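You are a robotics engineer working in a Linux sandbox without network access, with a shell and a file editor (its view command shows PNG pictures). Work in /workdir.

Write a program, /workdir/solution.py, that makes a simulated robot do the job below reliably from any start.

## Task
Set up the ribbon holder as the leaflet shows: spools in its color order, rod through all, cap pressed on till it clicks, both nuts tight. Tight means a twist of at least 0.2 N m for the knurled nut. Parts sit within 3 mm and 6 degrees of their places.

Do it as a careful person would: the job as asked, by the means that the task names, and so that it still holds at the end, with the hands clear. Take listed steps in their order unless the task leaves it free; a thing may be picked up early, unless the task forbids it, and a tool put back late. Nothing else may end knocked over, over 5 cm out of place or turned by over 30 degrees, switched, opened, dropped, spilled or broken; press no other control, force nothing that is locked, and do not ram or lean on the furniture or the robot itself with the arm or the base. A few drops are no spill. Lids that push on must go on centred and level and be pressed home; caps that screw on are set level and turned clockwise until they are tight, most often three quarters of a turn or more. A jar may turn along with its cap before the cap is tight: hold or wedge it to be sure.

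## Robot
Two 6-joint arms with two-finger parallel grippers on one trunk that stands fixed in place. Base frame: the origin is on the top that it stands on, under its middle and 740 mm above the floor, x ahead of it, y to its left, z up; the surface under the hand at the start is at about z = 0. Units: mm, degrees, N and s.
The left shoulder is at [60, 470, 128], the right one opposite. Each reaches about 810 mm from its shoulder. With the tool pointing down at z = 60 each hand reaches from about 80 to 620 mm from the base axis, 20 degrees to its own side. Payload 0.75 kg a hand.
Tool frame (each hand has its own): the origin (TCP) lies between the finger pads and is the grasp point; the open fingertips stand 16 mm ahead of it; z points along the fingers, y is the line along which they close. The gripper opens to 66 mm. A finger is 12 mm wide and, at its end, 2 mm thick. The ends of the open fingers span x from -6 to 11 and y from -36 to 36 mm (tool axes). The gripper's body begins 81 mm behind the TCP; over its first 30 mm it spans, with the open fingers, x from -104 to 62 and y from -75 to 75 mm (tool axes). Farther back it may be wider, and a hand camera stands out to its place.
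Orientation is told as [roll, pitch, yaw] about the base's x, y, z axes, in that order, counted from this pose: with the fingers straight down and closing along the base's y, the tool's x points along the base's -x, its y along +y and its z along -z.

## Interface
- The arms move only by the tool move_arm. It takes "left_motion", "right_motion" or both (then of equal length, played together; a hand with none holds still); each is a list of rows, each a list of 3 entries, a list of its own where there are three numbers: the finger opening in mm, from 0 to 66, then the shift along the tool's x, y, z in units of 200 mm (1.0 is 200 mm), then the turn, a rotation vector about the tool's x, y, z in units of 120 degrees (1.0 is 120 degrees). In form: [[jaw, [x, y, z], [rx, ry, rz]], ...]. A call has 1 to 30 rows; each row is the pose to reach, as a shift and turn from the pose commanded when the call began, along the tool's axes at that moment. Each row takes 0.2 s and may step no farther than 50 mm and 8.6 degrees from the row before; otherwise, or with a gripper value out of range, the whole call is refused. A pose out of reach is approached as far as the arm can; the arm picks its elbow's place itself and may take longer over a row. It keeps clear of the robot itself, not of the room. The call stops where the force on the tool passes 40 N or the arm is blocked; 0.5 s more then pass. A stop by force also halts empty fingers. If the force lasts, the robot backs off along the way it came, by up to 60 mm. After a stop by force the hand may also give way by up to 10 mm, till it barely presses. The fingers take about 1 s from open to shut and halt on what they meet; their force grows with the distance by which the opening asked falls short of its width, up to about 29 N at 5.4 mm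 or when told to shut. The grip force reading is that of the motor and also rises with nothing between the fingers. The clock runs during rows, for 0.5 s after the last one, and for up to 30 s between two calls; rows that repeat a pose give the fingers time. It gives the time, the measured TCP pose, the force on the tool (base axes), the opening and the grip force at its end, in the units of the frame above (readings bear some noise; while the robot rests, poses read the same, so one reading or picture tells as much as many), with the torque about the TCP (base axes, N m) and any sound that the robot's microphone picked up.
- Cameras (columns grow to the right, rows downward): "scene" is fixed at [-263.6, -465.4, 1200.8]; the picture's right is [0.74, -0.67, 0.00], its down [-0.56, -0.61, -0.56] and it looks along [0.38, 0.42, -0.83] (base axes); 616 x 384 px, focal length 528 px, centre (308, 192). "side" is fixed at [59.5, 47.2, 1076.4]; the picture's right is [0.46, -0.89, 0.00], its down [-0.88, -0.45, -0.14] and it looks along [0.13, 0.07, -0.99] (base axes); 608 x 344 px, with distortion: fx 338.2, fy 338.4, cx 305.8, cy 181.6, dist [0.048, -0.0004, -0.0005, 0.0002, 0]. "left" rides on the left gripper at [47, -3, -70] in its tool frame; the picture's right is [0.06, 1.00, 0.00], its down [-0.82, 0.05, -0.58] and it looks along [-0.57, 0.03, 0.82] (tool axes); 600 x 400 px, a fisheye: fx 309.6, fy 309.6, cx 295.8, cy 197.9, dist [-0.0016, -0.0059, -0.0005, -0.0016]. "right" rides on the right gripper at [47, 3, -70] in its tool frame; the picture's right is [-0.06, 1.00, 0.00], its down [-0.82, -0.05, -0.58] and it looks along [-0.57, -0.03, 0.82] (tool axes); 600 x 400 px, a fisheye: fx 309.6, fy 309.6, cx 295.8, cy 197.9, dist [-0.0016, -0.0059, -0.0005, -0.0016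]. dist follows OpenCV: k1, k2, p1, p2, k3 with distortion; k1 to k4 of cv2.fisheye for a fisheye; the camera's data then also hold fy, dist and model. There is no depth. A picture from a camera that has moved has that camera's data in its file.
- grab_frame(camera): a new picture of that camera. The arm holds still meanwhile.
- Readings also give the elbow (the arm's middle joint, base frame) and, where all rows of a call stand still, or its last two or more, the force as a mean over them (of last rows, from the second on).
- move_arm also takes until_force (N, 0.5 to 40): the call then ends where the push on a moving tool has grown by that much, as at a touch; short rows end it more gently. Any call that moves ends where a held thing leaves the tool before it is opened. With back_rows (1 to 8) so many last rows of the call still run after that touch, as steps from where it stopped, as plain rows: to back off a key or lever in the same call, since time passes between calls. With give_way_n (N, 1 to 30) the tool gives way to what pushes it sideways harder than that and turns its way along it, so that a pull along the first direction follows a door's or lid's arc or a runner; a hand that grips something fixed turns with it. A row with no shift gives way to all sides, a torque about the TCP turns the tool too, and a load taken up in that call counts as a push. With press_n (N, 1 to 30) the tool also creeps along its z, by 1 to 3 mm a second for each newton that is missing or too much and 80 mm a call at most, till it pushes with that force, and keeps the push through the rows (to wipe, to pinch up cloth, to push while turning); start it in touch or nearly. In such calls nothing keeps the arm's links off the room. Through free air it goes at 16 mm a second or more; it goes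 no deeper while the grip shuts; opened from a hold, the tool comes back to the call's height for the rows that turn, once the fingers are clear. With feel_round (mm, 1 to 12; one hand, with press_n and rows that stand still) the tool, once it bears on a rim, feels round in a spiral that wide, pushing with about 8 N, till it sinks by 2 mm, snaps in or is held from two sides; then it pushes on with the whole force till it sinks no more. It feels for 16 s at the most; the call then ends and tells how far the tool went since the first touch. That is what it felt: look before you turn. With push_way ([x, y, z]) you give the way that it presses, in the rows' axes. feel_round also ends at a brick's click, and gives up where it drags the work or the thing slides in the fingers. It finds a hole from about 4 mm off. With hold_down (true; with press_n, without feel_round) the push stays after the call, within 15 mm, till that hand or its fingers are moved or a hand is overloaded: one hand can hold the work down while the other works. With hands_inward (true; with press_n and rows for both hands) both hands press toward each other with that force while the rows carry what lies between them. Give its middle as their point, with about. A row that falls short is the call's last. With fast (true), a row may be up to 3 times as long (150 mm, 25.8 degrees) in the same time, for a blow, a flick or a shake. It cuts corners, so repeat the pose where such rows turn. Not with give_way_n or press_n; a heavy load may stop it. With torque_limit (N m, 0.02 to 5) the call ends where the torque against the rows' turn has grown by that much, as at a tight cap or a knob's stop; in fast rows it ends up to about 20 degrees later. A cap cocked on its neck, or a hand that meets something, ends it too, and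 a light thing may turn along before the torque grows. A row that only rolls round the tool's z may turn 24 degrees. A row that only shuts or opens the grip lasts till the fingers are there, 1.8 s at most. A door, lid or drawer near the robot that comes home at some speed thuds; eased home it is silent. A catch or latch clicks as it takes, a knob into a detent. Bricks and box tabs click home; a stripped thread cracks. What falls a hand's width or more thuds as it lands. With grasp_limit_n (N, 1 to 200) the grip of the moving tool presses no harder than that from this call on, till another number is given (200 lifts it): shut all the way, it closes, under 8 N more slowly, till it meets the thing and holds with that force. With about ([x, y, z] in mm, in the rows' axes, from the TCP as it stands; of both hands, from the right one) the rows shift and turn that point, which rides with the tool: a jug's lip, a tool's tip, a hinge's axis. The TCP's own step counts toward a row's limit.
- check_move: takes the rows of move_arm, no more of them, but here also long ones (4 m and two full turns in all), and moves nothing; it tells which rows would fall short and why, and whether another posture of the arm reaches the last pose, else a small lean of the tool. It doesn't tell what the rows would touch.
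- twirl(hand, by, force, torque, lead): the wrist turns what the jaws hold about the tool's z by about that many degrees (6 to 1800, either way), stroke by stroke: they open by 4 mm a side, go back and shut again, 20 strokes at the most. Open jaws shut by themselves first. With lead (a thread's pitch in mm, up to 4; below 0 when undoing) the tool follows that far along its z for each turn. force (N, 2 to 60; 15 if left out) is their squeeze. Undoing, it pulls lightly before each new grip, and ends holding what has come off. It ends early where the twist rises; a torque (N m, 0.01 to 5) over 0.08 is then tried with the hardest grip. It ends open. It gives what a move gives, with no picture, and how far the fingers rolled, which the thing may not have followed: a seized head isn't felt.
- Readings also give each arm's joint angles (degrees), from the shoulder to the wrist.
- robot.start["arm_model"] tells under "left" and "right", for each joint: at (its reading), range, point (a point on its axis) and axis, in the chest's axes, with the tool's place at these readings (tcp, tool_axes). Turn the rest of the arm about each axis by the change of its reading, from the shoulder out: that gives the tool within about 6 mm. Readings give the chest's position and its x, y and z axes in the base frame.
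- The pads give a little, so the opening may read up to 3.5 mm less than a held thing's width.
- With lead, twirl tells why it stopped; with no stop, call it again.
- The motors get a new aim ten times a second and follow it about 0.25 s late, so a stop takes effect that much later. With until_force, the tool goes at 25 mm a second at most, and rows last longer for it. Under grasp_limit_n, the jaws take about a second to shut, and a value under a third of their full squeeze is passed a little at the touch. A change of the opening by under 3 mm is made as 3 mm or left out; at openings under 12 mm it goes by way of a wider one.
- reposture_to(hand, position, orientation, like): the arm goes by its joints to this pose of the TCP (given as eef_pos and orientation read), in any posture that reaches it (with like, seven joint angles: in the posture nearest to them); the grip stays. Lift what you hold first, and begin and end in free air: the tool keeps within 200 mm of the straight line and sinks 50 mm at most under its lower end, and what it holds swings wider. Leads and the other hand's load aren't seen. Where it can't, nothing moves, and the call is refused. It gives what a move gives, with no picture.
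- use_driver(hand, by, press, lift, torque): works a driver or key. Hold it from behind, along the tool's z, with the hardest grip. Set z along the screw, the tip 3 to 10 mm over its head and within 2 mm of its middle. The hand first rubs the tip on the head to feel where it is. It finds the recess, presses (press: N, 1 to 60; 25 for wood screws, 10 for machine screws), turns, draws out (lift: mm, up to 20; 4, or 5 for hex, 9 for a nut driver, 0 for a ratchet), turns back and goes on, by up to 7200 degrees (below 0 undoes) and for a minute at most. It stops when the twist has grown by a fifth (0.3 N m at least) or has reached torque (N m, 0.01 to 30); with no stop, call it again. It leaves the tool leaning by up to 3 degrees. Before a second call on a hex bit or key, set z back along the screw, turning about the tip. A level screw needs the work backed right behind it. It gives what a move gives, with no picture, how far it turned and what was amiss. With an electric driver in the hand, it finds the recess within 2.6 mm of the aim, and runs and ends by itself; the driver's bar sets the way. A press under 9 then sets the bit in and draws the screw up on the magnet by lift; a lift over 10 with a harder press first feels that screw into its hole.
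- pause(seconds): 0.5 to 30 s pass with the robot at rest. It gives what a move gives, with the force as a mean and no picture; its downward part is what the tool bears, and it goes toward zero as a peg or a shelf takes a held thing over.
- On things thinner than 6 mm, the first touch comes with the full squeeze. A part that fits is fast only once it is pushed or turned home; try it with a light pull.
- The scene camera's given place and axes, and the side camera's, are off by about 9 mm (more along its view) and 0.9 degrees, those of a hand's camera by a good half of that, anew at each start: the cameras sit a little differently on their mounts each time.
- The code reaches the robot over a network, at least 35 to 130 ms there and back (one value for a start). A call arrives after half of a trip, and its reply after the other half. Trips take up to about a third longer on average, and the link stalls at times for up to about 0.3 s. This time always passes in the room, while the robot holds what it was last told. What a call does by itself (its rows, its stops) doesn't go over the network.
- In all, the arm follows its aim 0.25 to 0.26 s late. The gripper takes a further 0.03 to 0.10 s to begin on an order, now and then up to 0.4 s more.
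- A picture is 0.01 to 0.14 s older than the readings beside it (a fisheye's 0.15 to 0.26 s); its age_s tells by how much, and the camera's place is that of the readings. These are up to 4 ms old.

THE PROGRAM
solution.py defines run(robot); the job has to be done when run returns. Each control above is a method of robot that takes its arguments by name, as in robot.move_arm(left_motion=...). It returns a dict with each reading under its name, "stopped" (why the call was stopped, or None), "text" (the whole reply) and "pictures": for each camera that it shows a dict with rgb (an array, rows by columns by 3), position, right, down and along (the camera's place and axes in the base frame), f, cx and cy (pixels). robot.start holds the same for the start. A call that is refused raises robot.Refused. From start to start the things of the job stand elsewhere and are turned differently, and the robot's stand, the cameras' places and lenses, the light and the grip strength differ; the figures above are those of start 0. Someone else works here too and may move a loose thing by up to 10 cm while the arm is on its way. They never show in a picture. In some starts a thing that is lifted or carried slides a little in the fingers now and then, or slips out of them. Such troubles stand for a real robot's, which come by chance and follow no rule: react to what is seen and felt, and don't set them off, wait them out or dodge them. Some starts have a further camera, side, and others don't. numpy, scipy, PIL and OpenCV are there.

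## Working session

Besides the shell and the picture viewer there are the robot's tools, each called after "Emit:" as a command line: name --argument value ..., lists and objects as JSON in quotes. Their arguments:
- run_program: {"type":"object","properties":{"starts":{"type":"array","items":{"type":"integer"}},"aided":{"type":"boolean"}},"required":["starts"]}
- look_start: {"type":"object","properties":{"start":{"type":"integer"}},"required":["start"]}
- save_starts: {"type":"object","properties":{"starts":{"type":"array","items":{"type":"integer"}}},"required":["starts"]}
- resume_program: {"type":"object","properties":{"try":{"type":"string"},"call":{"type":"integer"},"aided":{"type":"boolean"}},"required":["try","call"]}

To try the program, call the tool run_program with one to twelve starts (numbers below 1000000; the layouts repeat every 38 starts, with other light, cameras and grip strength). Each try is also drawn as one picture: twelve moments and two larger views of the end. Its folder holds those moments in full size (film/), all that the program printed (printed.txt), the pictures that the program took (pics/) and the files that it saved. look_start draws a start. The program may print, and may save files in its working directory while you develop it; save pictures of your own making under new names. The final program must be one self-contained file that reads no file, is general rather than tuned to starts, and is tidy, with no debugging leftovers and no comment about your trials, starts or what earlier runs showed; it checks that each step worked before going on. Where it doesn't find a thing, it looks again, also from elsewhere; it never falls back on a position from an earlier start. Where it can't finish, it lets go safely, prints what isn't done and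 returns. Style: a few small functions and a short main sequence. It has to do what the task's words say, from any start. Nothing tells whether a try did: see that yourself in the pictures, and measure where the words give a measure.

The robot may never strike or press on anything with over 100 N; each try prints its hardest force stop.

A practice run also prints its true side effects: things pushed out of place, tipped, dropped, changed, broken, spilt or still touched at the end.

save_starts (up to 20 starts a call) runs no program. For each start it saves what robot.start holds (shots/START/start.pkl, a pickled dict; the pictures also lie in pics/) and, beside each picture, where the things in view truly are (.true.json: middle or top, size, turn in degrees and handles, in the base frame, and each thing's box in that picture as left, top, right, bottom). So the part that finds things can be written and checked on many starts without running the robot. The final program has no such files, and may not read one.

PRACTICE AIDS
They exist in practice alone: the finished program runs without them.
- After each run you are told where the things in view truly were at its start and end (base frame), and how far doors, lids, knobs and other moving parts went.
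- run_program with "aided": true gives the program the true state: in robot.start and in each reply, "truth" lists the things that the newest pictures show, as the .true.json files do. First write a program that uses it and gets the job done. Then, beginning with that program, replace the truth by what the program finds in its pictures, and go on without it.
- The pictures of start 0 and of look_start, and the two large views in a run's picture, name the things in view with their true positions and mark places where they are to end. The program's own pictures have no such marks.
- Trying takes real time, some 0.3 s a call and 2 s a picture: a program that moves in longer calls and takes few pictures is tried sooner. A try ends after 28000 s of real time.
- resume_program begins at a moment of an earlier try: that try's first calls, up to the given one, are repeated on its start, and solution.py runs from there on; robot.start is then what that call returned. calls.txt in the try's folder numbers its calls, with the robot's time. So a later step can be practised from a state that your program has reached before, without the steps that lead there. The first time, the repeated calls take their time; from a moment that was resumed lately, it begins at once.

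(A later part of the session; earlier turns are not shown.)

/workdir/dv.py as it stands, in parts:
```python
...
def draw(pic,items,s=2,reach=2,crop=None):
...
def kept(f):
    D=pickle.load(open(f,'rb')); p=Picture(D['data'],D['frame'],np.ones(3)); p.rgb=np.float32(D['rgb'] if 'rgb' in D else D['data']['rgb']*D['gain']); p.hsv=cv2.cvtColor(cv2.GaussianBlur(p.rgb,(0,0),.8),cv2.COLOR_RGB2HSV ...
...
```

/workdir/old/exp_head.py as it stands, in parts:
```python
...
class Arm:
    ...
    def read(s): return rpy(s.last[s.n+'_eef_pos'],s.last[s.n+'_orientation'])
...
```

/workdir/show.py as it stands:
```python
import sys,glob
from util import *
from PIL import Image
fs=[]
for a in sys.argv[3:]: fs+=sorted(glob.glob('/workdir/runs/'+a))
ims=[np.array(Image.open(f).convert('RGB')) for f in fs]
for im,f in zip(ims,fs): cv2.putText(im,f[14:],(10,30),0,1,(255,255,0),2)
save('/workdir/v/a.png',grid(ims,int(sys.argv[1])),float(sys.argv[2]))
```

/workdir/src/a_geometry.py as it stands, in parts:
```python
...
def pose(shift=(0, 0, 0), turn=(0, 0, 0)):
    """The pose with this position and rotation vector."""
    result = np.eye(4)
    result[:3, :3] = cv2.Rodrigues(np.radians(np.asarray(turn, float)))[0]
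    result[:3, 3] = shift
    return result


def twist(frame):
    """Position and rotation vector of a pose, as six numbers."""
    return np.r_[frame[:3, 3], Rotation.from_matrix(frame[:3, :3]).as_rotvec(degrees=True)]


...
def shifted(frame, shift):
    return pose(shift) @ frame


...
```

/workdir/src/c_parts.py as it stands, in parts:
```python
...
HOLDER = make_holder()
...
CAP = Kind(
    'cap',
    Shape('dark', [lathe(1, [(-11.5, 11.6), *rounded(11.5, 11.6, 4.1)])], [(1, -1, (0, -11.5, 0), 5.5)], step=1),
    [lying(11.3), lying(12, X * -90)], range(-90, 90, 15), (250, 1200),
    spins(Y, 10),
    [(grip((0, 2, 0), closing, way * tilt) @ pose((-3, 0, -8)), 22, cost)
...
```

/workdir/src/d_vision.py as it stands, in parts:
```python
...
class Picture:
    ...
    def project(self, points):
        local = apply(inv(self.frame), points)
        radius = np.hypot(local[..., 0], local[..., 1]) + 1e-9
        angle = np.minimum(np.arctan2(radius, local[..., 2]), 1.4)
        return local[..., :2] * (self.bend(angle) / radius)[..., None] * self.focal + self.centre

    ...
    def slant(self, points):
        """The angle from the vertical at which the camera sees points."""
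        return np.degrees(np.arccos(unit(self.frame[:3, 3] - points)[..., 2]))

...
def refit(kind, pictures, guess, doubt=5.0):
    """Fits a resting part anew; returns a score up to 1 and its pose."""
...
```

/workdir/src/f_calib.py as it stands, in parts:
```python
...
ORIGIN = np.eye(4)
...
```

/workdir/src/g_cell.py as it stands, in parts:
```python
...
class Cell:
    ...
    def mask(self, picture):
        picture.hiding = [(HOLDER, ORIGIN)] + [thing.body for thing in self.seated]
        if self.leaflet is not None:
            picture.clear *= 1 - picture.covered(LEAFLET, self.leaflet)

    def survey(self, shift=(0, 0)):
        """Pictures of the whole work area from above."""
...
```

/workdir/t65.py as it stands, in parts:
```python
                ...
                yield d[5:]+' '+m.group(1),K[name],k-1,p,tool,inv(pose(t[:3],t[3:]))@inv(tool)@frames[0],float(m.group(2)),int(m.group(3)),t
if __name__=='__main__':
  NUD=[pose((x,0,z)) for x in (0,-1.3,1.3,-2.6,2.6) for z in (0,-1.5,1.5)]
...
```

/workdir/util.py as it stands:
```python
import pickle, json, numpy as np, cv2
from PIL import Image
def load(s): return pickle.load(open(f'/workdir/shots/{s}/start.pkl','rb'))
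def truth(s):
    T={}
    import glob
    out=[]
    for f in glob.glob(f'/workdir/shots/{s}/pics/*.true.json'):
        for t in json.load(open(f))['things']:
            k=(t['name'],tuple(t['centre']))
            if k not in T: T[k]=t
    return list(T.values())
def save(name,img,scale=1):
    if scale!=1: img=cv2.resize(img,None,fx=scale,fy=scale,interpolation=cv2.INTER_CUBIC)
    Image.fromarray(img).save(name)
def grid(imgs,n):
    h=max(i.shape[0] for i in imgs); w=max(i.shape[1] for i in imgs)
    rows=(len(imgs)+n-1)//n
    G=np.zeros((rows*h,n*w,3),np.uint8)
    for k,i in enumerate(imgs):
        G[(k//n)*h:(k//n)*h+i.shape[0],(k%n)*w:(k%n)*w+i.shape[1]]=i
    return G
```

View /workdir/v/a.png

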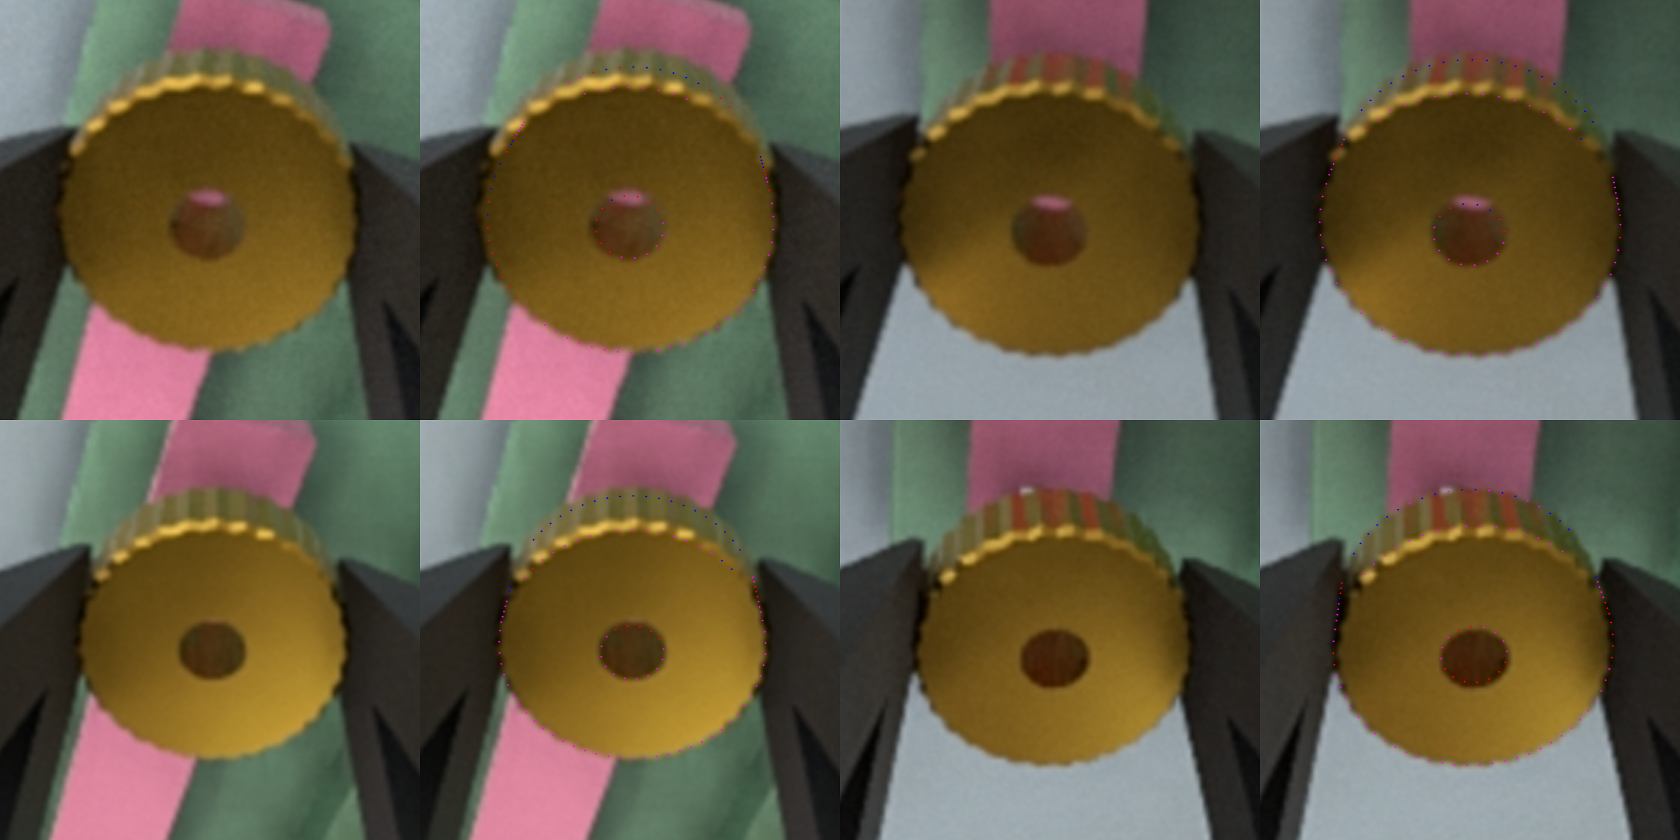

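```bash
cd /workdir && awk '$1>=497 && $1<=690' runs/041_start26/notes.txt | grep -v "feed\|holder 0" | cut -c1-150 | head -50; echo; awk '$1>=690 && $1<=815' runs/041_start33/notes.txt | grep -v "feed\|holder 0" | cut -c1-150 | head -50; python show.py 3 0.5 '041_start26/k05[01]*seen.jpg' '041_start26/k0585*survey[0-9][0-9].jpg' >/dev/null; ls runs/041_start26/k05*seen.jpg runs/041_start26/k06*seen.jpg;  python show.py 3 0.5 '041_start26/k05*seen.jpg' '041_start26/k06*seen.jpg'
```

```text
 500   check rod 0.86 44 [ 0.7  0.2 -1.4] [-0.4 -0.   1.2]
 500 CHECKPOINT {'order': ['red', 'orange', 'yellow', 'green', 'blue'], 'step': 10} real 972 clock 788.0
 503 DRAG cap left [-26.1 127.2  37.8  19.2 179.    0. ] [10. 30.  0.]
 507   seen 0.27 [-0.2  0.8  0. ] [ 0.  -0.  -0.4]
 508   on top [-1.9  1.   0.4  0.1 -0.3 -0.1] [ 2.3  0.3 17.3]
 509   dragged [-4.6 32.9  3.2  0.1 -0.5 -0.4] [ 6.4 -5.6 -1.6]
 512 approach cap left cost 69 [-20.4 158.4  18.8 165.3  40.5 -36.6]
 517   seen 0.0 [ 14.4 -14.2  -0. ] [-0.  -0.   6.9]
 517 TROUBLE the cap is not where it was
 523   check cap 0.0 0 [ 0. -0.  0.] [ 0. -0. -0.]
 582 find guide bar [(0.94, [158, 276, 5, 44])]
 582 find nut [(0.73, [128, 156, 6, 1]), (0.67, [87, 73, 6, -2])]
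 582 find cap [(0.21, [-34, 124, 10, -68])]
 585 DRAG cap left [ -28.2  129.4   37.4  112.8 -140.3   -0. ] [10. 30.  0.]
 589   seen 0.28 [-3.   2.   0.1] [-0.   0.   9.2]
 590   on top [ 0.2 -0.8 -0.   0.1  0.2  0.2] [ 0.   1.5 19.6]
 591   dragged [-31.2  -3.8   4.4   0.1   0.   -0.2] [ 5.8 -5.1 -1.5]
 594 approach cap left cost 73 [-24.4 157.4  18.6 163.4  45.3 -36.2]
 599   seen 0.03 [  5.3 -19.5   0.6] [-0.   0.   1.2]
 599 TROUBLE the cap is not where it was
 605   check cap 0.0 0 [0. 0. 0.] [-0.  0.  0.]
 664 find guide bar [(0.93, [158, 276, 5, 44])]
 664 find nut [(0.72, [87, 73, 6, -4]), (0.65, [127, 157, 7, 2])]
 664 find cap [(0.47, [-36, 127, 10, 28])]
 667 approach cap left cost 79 [-36.8 129.2  18.1  80.8 135.3 -17.9]
 671   seen 0.4 [0.3 0.6 1.1] [-0.   0.   0.2]
 672   run up 1 [ 1.   0.7 -0.5]
 674   closed 21.6 [0.8 0.5 0.8 0.2 0.1 0.3] [ 0.3 -0.7  0.2] 32.6
 674   aside [0. 0. 0.]
 678 approach rod right cost 68 [  -0.  -112.8   46.6 -113.4  113.4   25.1]
 683   run up 1 [ 0.4 -1.2  0.6]
 685   closed 20.4 [-0.1  0.6 -0.3  0.  -0.1  0.1] [-0.7 -1.4 -0.2] 32.9
 687   sight 0.85 41 [ 1.   0.2 -1.  -0.1 -0.9  0.1] 
 689   run up 2 [-0.4  0.3 -0.6]
 690   cap on [-0.4 10.7 -0.2 -0.1  0.2  0.4] [-7.4  7.8  2.9]

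 692   check cap 0.78 76 [ 0.4  1.5 -0.2] [-0.7  0.2  0.7]
 692 CHECKPOINT {'order': ['red', 'orange', 'yellow', 'green', 'blue'], 'step': 11} real 1304 clock 1090.3
 695 approach guide bar left cost 4 [ 89.9  25.3  17.2 124.6 129.7   0.1]
 699   seen 0.95 [-0.   0.8  0.2] [-0.   0.  -0.1]
 700   run up 1 [0.7 0.4 0.2]
 702   closed 16.9 [-1.1  0.7 -2.5 -0.2 -0.  -0.2] [-0.3 -0.4 -0.3] 30.3
 702   aside [0. 0. 0.]
 705   TEXT move_arm stopped in row 7 (left hand): the held thing left the tool; the commanded pose is now the measured one
 705 STOPPED left stopped in row 7 (left hand): the held thing left the tool; the commanded pose is now the measured one
 705 DROP guide bar 0.0 16.9 [  37.5   11.6  119.9 -125.6 -128.6   -0.1]
 705 TROUBLE the guide bar slipped out of the fingers
 714   check guide bar 0.0 0 [0. 0. 0.] [ 0. -0.  0.]
 774 find guide bar [(0.78, [116, 39, 4, 176])]
 774 find nut [(0.69, [101, 232, 8, 0]), (0.57, [148, 158, 8, -1])]
 777 DRAG guide bar left [114.4  36.6  25.4  54.7 156.4   7.2] [-30.   0.   0.]
 781   seen 0.95 [-0.   0.2 -0.4] [-0.1  0.  -0.1]
 782   on top [-3.3 -0.2 -1.1 -0.2 -0.8  0.3] [ 1.3 -0.7 10.5]
 783   dragged [ 21.6 -19.4  -4.7  -0.1  -0.5   0.2] [ 6.1 -5.6 -2. ]
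 786 approach guide bar left cost 6 [ 85.7  17.1  16.9 131.3 123.    0.1]
 790   seen 0.96 [18.9  0.8  0.3] [-0.   0.  -0.9]
 792   run up 2 [-0.4 -0.5  0.4]
 794   closed 16.9 [ 1.1 -0.5 -0.1  0.1  0.  -0.1] [-0.1 -0.1 -0.4] 30.2
 794   aside [0. 0. 0.]
 799   sight 1.0 122 [ 0.3  0.3 -0.4 -0.2 -0.  -0.3] 
 800   run up 1 [ 0.9 -0.  -0.3]
 801   going 14 [ 1.2 -1.3 19.  -0.4 -0.2 -0.1] [-0.6  4.4 15.2]
 804   sight 1.0 121 [-0.5 -0.   0.   0.   0.6  0.3] 
 807   run up 3 [ 0.4 -1.1  0.4]
 808   going 14 [ 0.  -0.7 14.1 -0.   0.   0.1] [ 0.7 -0.7  3.3]
 809   going 6 [-0.3 -0.1  5.7  0.1  0.1  0.1] [ 0.1 -1.4  2.9]
 810   going -1 [ 0.2 -1.  -0.6 -0.1  0.   0. ] [ 0.8 -1.8  4.7]
 812   sight 0.98 110 [ 0.3 -0.  -0.1  0.1  0.3  0. ] 
 812   down [-0.2 -0.7 -0.2  0.1  0.1 -0.1] [ 0.8 -3.1  9.1]
runs/041_start26/k0507_seen.jpg
runs/041_start26/k0517_seen.jpg
runs/041_start26/k0589_seen.jpg
runs/041_start26/k0599_seen.jpg
runs/041_start26/k0671_seen.jpg
```

View /workdir/v/a.png

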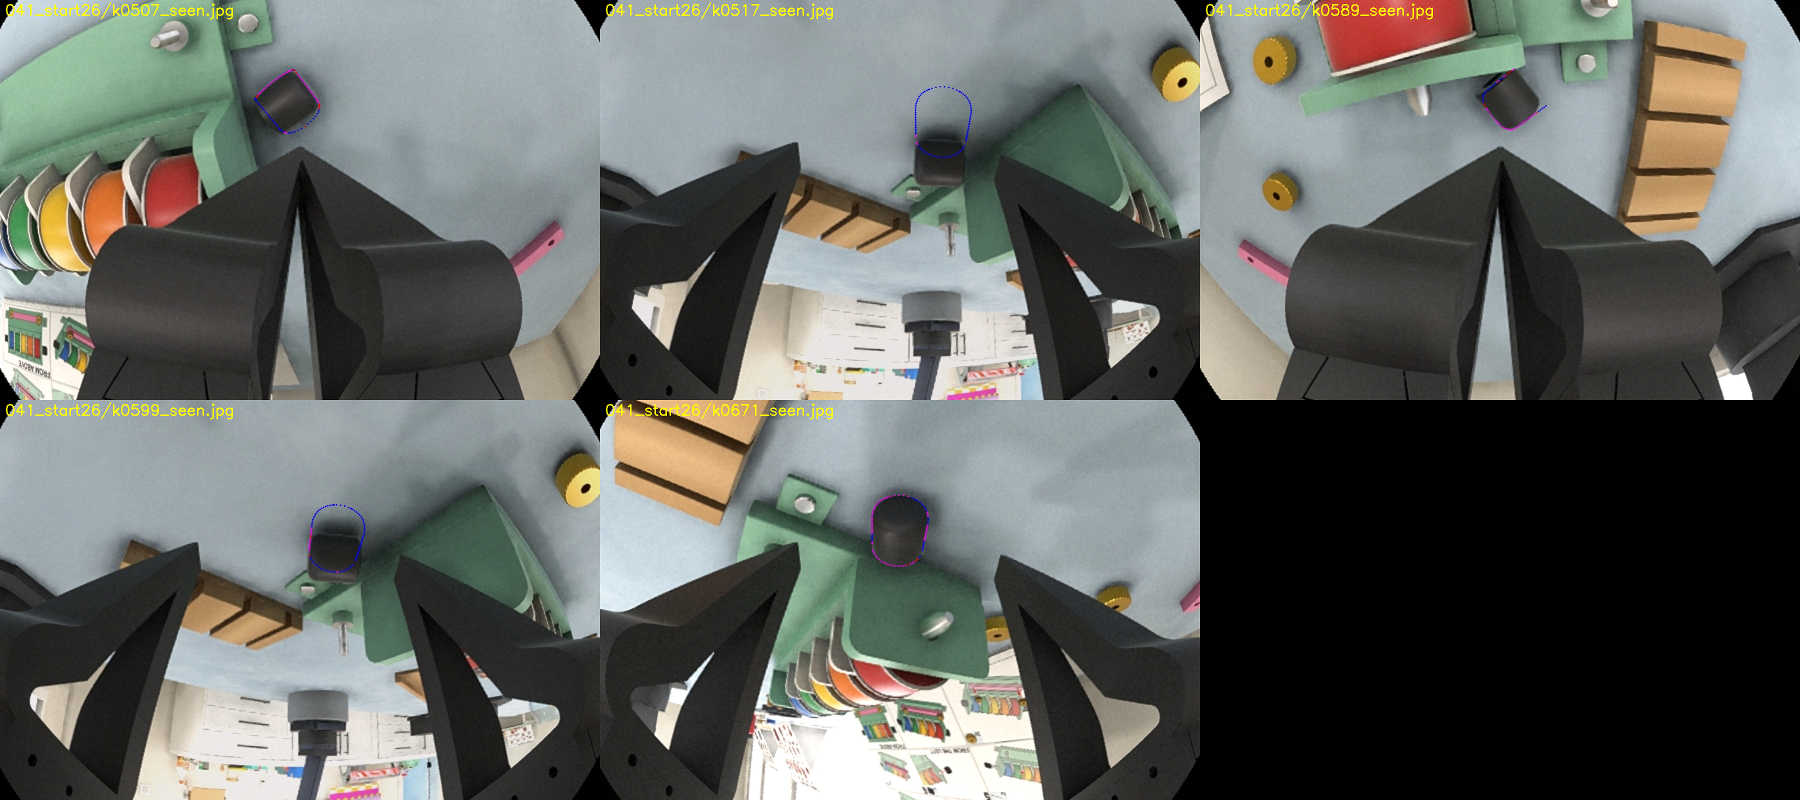

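```bash
cd /workdir && ls runs/041_start26 | grep -v "^k0\|^ck"; for d in runs/03[56]_start* runs/04[01]_start*; do echo "$d $(grep -m1 'find cap' $d/notes.txt | cut -c14-) $(awk '/approach|DRAG/{on=($0~/ cap /)} on&&/  seen /{print $3,$NF}' $d/notes.txt | tr '\n' ' ')"; done
```

```text
calls.txt
film
film.png
k1052_check.jpg
k1052_check.pkl
k1057_check.jpg
k1057_check.pkl
k1062_check.jpg
k1062_check.pkl
k1067_check.jpg
k1067_check.pkl
k1072_check.jpg
k1072_check.pkl
notes.txt
pics
printed.txt
solution.py
runs/035_start1  [(0.86, [17, 225, 9, 36])] 0.6 0.7] 
runs/035_start10  [(0.97, [124, 136, 10, 20])] 0.7 0.9] 0.23 3.1] 
runs/035_start19  [(0.95, [118, 186, 9, -13])] 0.49 0.3] 
runs/035_start27  [(0.89, [-54, 213, 10, 8])] 0.69 -0.5] 
runs/035_start5  [(0.94, [61, 197, 10, 38])] 0.62 -0.3] 
runs/035_start7  [(0.91, [28, 234, 10, -27])] 0.6 0.4] 
runs/035_start8  [(0.87, [9, 200, 10, -11])] 0.0 0.] 0.63 -0.2] 
runs/035_start9  [(0.94, [77, 213, 10, 0])] 0.63 -0.1] 
runs/036_start11  [(0.85, [9, 156, 11, 25])] 0.69 0.3] 
runs/036_start13  [(0.89, [131, 165, 11, -37])] 0.61 -0.1] 
runs/036_start14  [(0.89, [-9, 234, 10, -8])] 0.62 0.3] 
runs/036_start16  [(0.66, [21, 144, 10, -1])] 0.47 0.8] 
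runs/036_start17  [(0.86, [26, 156, 10, -7])] 0.74 1.6] 
runs/036_start18  [(0.97, [134, 166, 9, 1])] 0.68 0.2] 
runs/036_start19  [(0.92, [120, 185, 10, -13])] 0.51 0.2] 
runs/036_start20  [(0.96, [83, 196, 11, -10])] 0.61 -0.9] 
runs/036_start21  [(0.89, [70, 184, 9, 4])] 0.67 0.2] 
runs/036_start22  [(0.65, [48, 175, 10, 2])] 0.67 2.4] 
runs/040_start23  [(0.85, [105, 201, 10, 30])] 0.63 0.1] 
runs/041_start25  [(0.98, [-79, 163, 10, 3])] 0.6 0.9] 
runs/041_start26  [(0.25, [-34, 125, 10, -62])] 0.27 -0.4] 0.0 6.9] 0.28 9.2] 0.03 1.2] 0.4 0.2] 
runs/041_start28  [(0.82, [25, 193, 9, 27])] 
runs/041_start31  [(0.78, [21, 163, 10, -33])] 0.66 -0.5] 
runs/041_start32  [(0.87, [-9, 201, 10, -8])] 0.58 -0.2] 
runs/041_start33  [(0.67, [20, 138, 11, -25])] 0.01 -0.] 0.63 0.8] 
runs/041_start34  [(0.81, [-46, 158, 9, -6])] 0.61 0.8] 
runs/041_start35  [(0.99, [-120, 153, 9, 11])] 0.72 0.] 
runs/041_start36  [(0.98, [40, 235, 11, 38])] 0.65 0.3] 
runs/041_start37  [(0.53, [-30, 132, 10, -13])] 0.27 0.4] 
```

```bash
cd /workdir && cat sv.py | head -20; cat > t78.py <<'E'
from dv import *
import re
def views(run,n=None):
    fs=sorted(glob.glob(f'runs/{run}/k*survey*.pkl'),key=lambda f:int(re.findall(r'survey(\d+)',f)[0]))
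    ns=sorted({f.split('/k')[1][:4] for f in fs}); out=[]
    for k in ns:
        ps=[kept(f)[0] for f in fs if f'/k{k}' in f]
        for p in ps: p.hiding=[(HOLDER,ORIGIN)]
        out.append(ps)
    return out
if __name__=='__main__':
  for run,xy in (('041_start26',(-35,125)),('041_start37',(-30,133))):
    for ps in views(run):
        print(run,[(round(float(s),2),twist(f)[[0,1,5]].round().astype(int).tolist()) for s,f in [refit(CAP,ps,pose((*xy,10),Z*y)) for y in range(-90,90,22)]])
        print('   slants',sorted(round(float(p.slant(np.r_[xy,10]))) for p in ps)[:4])
    ps=views(run)[0]; ps.sort(key=lambda p:p.slant(np.r_[xy,10]))
    ims=[]
    for p in ps[:4]:
        c=p.project(np.r_[xy,10.]).round().astype(int); crop=(c[0]-30,c[1]-30,c[0]+30,c[1]+30)
        ims+=[draw(p,[],6,crop=crop),np.uint8(cv2.resize(p.mask('dark')[crop[1]:crop[3],crop[0]:crop[2]],(360,360))*255)[...,None].repeat(3,2)]
    save(f'v/{run[-2:]}.png',grid(ims,4),1)
E
python t78.py
```

```text
# survey results against the truth
from t47 import *
import re
N={'guide bar':'guide bar','nut':'knurled nut','rod':'spool rod','cap':'rod cap','divider':'spool divider'}
for d in sorted(glob.glob(f'runs/{sys.argv[1]}_start*')):
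    s=int(d.split('start')[1])%38; T=truth(s); cks=sorted(glob.glob(d+'/ck*'))
    if not cks: print(d,'no ck'); continue
    cell=loadck(cks[0]); hy={6:160,11:210,20:160}.get(s,110); out=[]
    for t in cell.loose:
        c=apply(t.frame,Y*105) if t.kind is ROD else t.frame[:3,3]
        e=min(norm(np.array(x['centre'][:2])-[348,hy]-c[:2]) for x in T if x['name']==N.get(t.kind.name,'small ribbon spool'))
        if e>5: out.append((t.kind.name,round(e)))
    sc=[(l.split()[2],min(map(float,re.findall(r'\((0\.\d+)',l)) ,default=0)) for l in open(d+'/notes.txt') if ' find ' in l][:10]
    print(s,len(cell.loose),out,[x for x in sc if x[1]<.3])
041_start26 [(0.2, [-33, 125, -78]), (0.25, [-34, 125, -63]), (0.23, [-34, 125, -61]), (0.13, [-35, 125, -37]), (0.54, [-35, 125, 27]), (0.54, [-35, 125, 28]), (0.54, [-35, 125, 30]), (0.55, [-35, 125, 31]), (0.25, [-35, 126, 106])]
   slants [16, 20, 20, 25]
041_start26 [(0.16, [-34, 125, -81]), (0.22, [-34, 125, -65]), (0.23, [-34, 125, -62]), (0.12, [-36, 125, -37]), (0.48, [-35, 124, 26]), (0.52, [-35, 125, 28]), (0.52, [-35, 125, 30]), (0.52, [-35, 125, 32]), (0.2, [-34, 125, 103])]
   slants [16, 20, 20, 24]
041_start26 [(0.1, [-35, 127, -87]), (0.19, [-35, 127, -66]), (0.22, [-34, 127, -61]), (0.11, [-37, 125, -14]), (0.46, [-36, 127, 27]), (0.46, [-36, 127, 28]), (0.48, [-36, 127, 29]), (0.48, [-36, 127, 30]), (0.12, [-36, 127, 95])]
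   slants [14, 20, 22, 23]
041_start37 [(0.24, [-30, 133, -96]), (0.14, [-30, 131, -64]), (0.3, [-31, 132, -27]), (0.53, [-30, 132, -13]), (0.53, [-30, 132, -12]), (0.24, [-29, 131, 9]), (0.16, [-28, 131, 35]), (0.22, [-29, 133, 72]), (0.19, [-31, 132, 85])]
   slants [19, 19, 20, 26]
```

View /workdir/v/26.png

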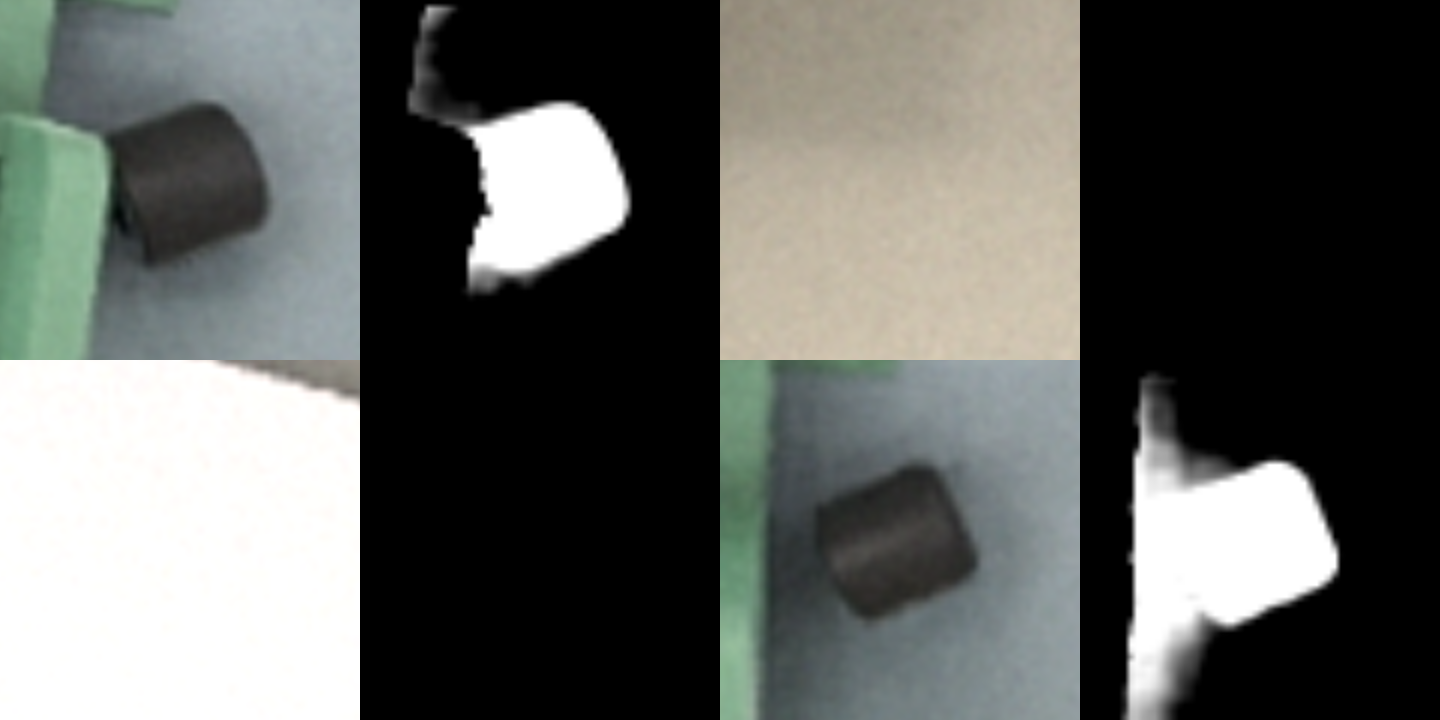

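```bash
cd /workdir && cat > t79.py <<'E'
from t78 import *
for d in sorted(glob.glob('runs/036_start*')+glob.glob('runs/04[01]_start*')):
    run=d[5:]; L=open(d+'/notes.txt').read()
    m=re.search(r'find cap \[\((\S+), \[(-?\d+), (-?\d+), (-?\d+), (-?\d+)',L); x,y,z,yaw=map(int,m.groups()[1:])
    if run=='041_start26': yaw=30
    ps=views(run)[0]
    a=[round(float(refit(CAP,ps,pose((x,y,10),Z*(yaw+k)))[0]),2) for k in (0,90,180,270)]
    b=[]
    for m in re.finditer(r'approach cap.*\n(?:.*(?:CHECK|TEXT).*\n)*\s*(\d+)   seen',L):
        p,fr=kept(f'{d}/k{int(m.group(1)):04d}_seen.pkl'); p.hiding=[(HOLDER,ORIGIN)]
        b.append([round(float(refit(CAP,[p],fr[0]@pose(turn=Z*k))[0]),2) for k in (0,90,180,270)] if abs(fr[0][2,2])>.9 else [round(float(refit(CAP,[p],pose(fr[0][:3,3],Z*k)@shifted(fr[0],-fr[0][:3,3]))[0]),2) for k in (0,90,180,270)])
    print(run,a,b)
E
python t79.py
```

```text
036_start11 [0.85, 0.5, 0.52, 0.41] [[0.69, 0.09, 0.42, 0.1]]
036_start13 [0.89, 0.41, 0.62, 0.35] [[0.61, 0.15, 0.41, 0.15]]
036_start14 [0.89, 0.38, 0.7, 0.4] [[0.62, 0.13, 0.4, 0.18]]
036_start16 [0.66, 0.35, 0.73, 0.29] [[0.47, 0.12, 0.33, 0.11]]
036_start17 [0.86, 0.33, 0.76, 0.3] [[0.74, 0.18, 0.46, 0.15]]
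036_start18 [0.97, 0.42, 0.7, 0.36] [[0.68, 0.13, 0.41, 0.15]]
036_start19 [0.92, 0.42, 0.7, 0.37] [[0.52, 0.12, 0.23, 0.18]]
036_start20 [0.96, 0.48, 0.67, 0.51] [[0.61, 0.1, 0.37, 0.13]]
036_start21 [0.89, 0.36, 0.56, 0.3] [[0.67, 0.1, 0.41, 0.11]]
036_start22 [0.67, 0.28, 0.55, 0.29] [[0.67, 0.19, 0.43, 0.14]]
040_start23 [0.85, 0.43, 0.63, 0.5] [[0.63, 0.12, 0.39, 0.16]]
041_start25 [0.98, 0.39, 0.73, 0.4] [[0.61, 0.17, 0.39, 0.13]]
041_start26 [0.54, 0.26, 0.55, 0.24] [[0.0, 0.0, 0.02, 0.0], [0.22, 0.15, 0.15, 0.1], [0.4, 0.09, 0.25, 0.11]]
041_start28 [0.82, 0.38, 0.8, 0.27] []
041_start31 [0.78, 0.39, 0.71, 0.35] [[0.65, 0.19, 0.46, 0.15]]
041_start32 [0.87, 0.36, 0.74, 0.31] [[0.58, 0.1, 0.4, 0.14]]
041_start33 [0.67, 0.23, 0.58, 0.23] [[0.01, 0.0, 0.0, 0.0], [0.63, 0.17, 0.41, 0.17]]
041_start34 [0.81, 0.34, 0.89, 0.38] [[0.61, 0.12, 0.41, 0.14]]
041_start35 [0.99, 0.48, 0.92, 0.46] [[0.73, 0.21, 0.46, 0.21]]
041_start36 [0.98, 0.34, 0.67, 0.29] [[0.65, 0.12, 0.4, 0.11]]
041_start37 [0.53, 0.18, 0.59, 0.22] [[0.27, 0.06, 0.18, 0.08]]
```

```bash
cd /workdir && for d in runs/036_start* runs/04[01]_start*; do awk '/check nut/{printf "%s | ", $0; k=1} k&&/   nut /{print $0; k=0}' $d/notes.txt | sed 's/ *[0-9]*   check nut//; s/ [0-9]*   nut//' | cut -c1-100; done | head -40; grep -h "going -1.5" runs/04[01]_start*/notes.txt | cut -c18-60 | paste - - 
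```

```text
 0.84 72 [-0.4 -0.1 -1. ] [0.3 0.5 0.2] |  0.72 73 [-1.2 -0.2  4.3]
 0.84 72 [-0.4  0.1 -0.8] [ 1.   0.2 -0.5] | 
 0.82 80 [-0.4 -0.4 -1.4] [-1.5 -1.1 -0.5] |  0.7 77 [-1.1  0.   5.7]
 0.74 81 [-0.4 -0.1 -1.1] [1.9 1.9 0.1] | 
 0.84 72 [-0.5 -0.2 -0.9] [0.  0.3 0.3] |  0.67 72 [-0.3  0.4  4.3]
 0.83 72 [-0.6  0.1 -0.5] [0.2 0.6 0.1] | 
 0.72 72 [-0.7  0.  -0.3] [ 0.4  0.7 -0.1] |  0.58 61 [-1.3 -0.1  4.8]
 0.83 86 [-0.5 -0.2 -0.8] [2.2 2.9 0. ] | 
 0.72 72 [-0.5 -0.4 -1.3] [0.9 1.2 0.1] | 
 0.72 73 [-0.6 -0.7  1.3] [0.5 1.  0.5] |  0.72 79 [-0.8  0.3  5.7]
 0.75 81 [-0.4 -0.6  1.2] [ 2.1  1.5 -0. ] |  0.67 74 [-1.1  0.4  5.7]
 0.8 77 [-0.6 -0.4  1.2] [-1.  -0.1  0.4] |  0.73 77 [-0.4  0.3  4.4]
 0.91 71 [0.8 4.6 3.3] [-0.9 -0.  -0.3] |  850   check nut 0.91 69 [0.8 4.6 4. ] [-1.7  0.3 -0.8] | 
 0.82 80 [-0.5 -0.5  1.7] [-1.3  0.3  0.1] |  0.74 80 [-1.  -0.1  5.9]
 0.73 80 [-0.3 -0.7  1.3] [2.1 1.2 0.4] |  0.65 72 [-1.  -0.1  5.2]
 0.77 80 [-0.6 -0.5  1.5] [-1.9 -0.8 -0.5] |  0.68 75 [-0.7  0.4  5.7]
 0.78 81 [-0.5 -0.1  1.8] [-1.6 -0.8 -0.1] |  0.63 69 [-0.7  0.5  5.6]
 0.69 69 [-0.5 -0.3  1.8] [ 1.   0.2 -0.2] |  0.77 84 [-0.8  0.3  6. ]
 0.71 77 [-0.4 -0.5  1.6] [2.5 0.8 0. ] |  0.66 73 [-0.9  0.   5.7]
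 0.77 79 [-0.5 -0.5  1.4] [1.4 0.5 0. ] |  0.69 75 [-1.2 -0.3  5.8]
 0.75 82 [-0.2 -0.7  1.3] [ 2.4  1.3 -0.1] |  0.71 78 [-1.1 -0.4  5.7]
 0.0 0 [0. 0. 0.] [-0. -0. -0.] |  671   check nut 0.82 84 [-0.5 -0.4  1.6] [-1.8 -0.6 -0.6] |  0.72
 0.76 81 [-0.4 -0.6  1.4] [1.8 1.3 0. ] |  0.72 78 [-1.  -0.7  5.9]
 0.74 77 [-0.6 -0.8  0.9] [1.7 0.8 0.3] |  0.74 78 [-0.9 -0.1  5.7]
 0.81 84 [-0.5 -0.1  2.2] [-1.  -0.3 -0.1] |  0.68 72 [-0.5  0.   5.4]
 0.76 79 [-0.3 -0.7  1.2] [ 1.4 -0.   0. ] |  0.7 77 [-1.3 -0.7  6. ]
 0.73 76 [-0.3 -0.5  1.6] [ 1.6  1.6 -0.6] |  0.7 76 [-1.6 -0.8  5.6]
 0.76 80 [-0.4 -0.6  1.3] [-1.9 -1.   0.7] |  0.72 79 [-1.   0.1  5.5]
 0.73 80 [-0.2 -0.7  1. ] [1.9 1.  0.6] |  0.7 77 [-1.2  0.1  5.6]
 [-0.6 -0.6 -0.3 -0.   0.1  0.2] [ 1.3 -5. 	 [-0.5  0.3  0.   0.3  0.2  0.1] [-1.5  0.4
 [-0.5  1.  -1.3 -0.1 -0.  -0.1] [-0.7  0.1	 [ 0.4 -0.3 -1.3  0.1 -0.1 -0.2] [-0.1 -1. 
 [ 0.1 -1.2  2.1  0.   0.   0.1] [-0.1 -0.4	 [-1.  -0.6 -0.5  0.   0.3  0. ] [ 0.  -1.9
 [-0.5  0.4  0.1 -0.2  0.2  0.1] [-0.4 -1. 	 [-0.8 -1.1 -0.6 -0.4 -0.1 -0.2] [ 0.9 -3.1
 [-0.4  0.1 -1.4  0.  -0.1  0.1] [ 0.8 -3.1	 [-0.3 -0.3 -0.1  0.3  0.2 -0.1] [ 0.1 -2.8
 [-0.2 -0.9 -1.3 -0.   0.1 -0.1] [-0.4 -0.3	 [-0.7 -0.3 -0.6  0.3  0.1 -0. ] [ 0.7 -1. 
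 [-0.1 -0.3 -0.6  0.1  0.1  0.1] [ 0.7 -0.2	 [-0.4  0.  -1.7 -0.1  0.   0.1] [ 1.3 -3.5
 [-0.5 -0.6 -1.1  0.1  0.2  0.2] [-0.1 -2.6	 [-0.7 -0.4 -1.6  0.1  0.3 -0. ] [-0.5  0.9
 [ 0.1  0.2  0.3 -0.1  0.  -0.1] [-0.3 -0.8	 [-0.7  0.1 -0.5 -0.  -0.1 -0.1] [-0.6 -0.1
 [-0.8  0.4 -0.9 -0.   0.2  0.1] [-0.6  0.3	 [-0.1  0.1 -0.1  0.  -0.1  0.2] [ 1.1 -1.4
 [-0.5 -0.4  0.3  0.1  0.2 -0.1] [ 0.3 -0.4	
```

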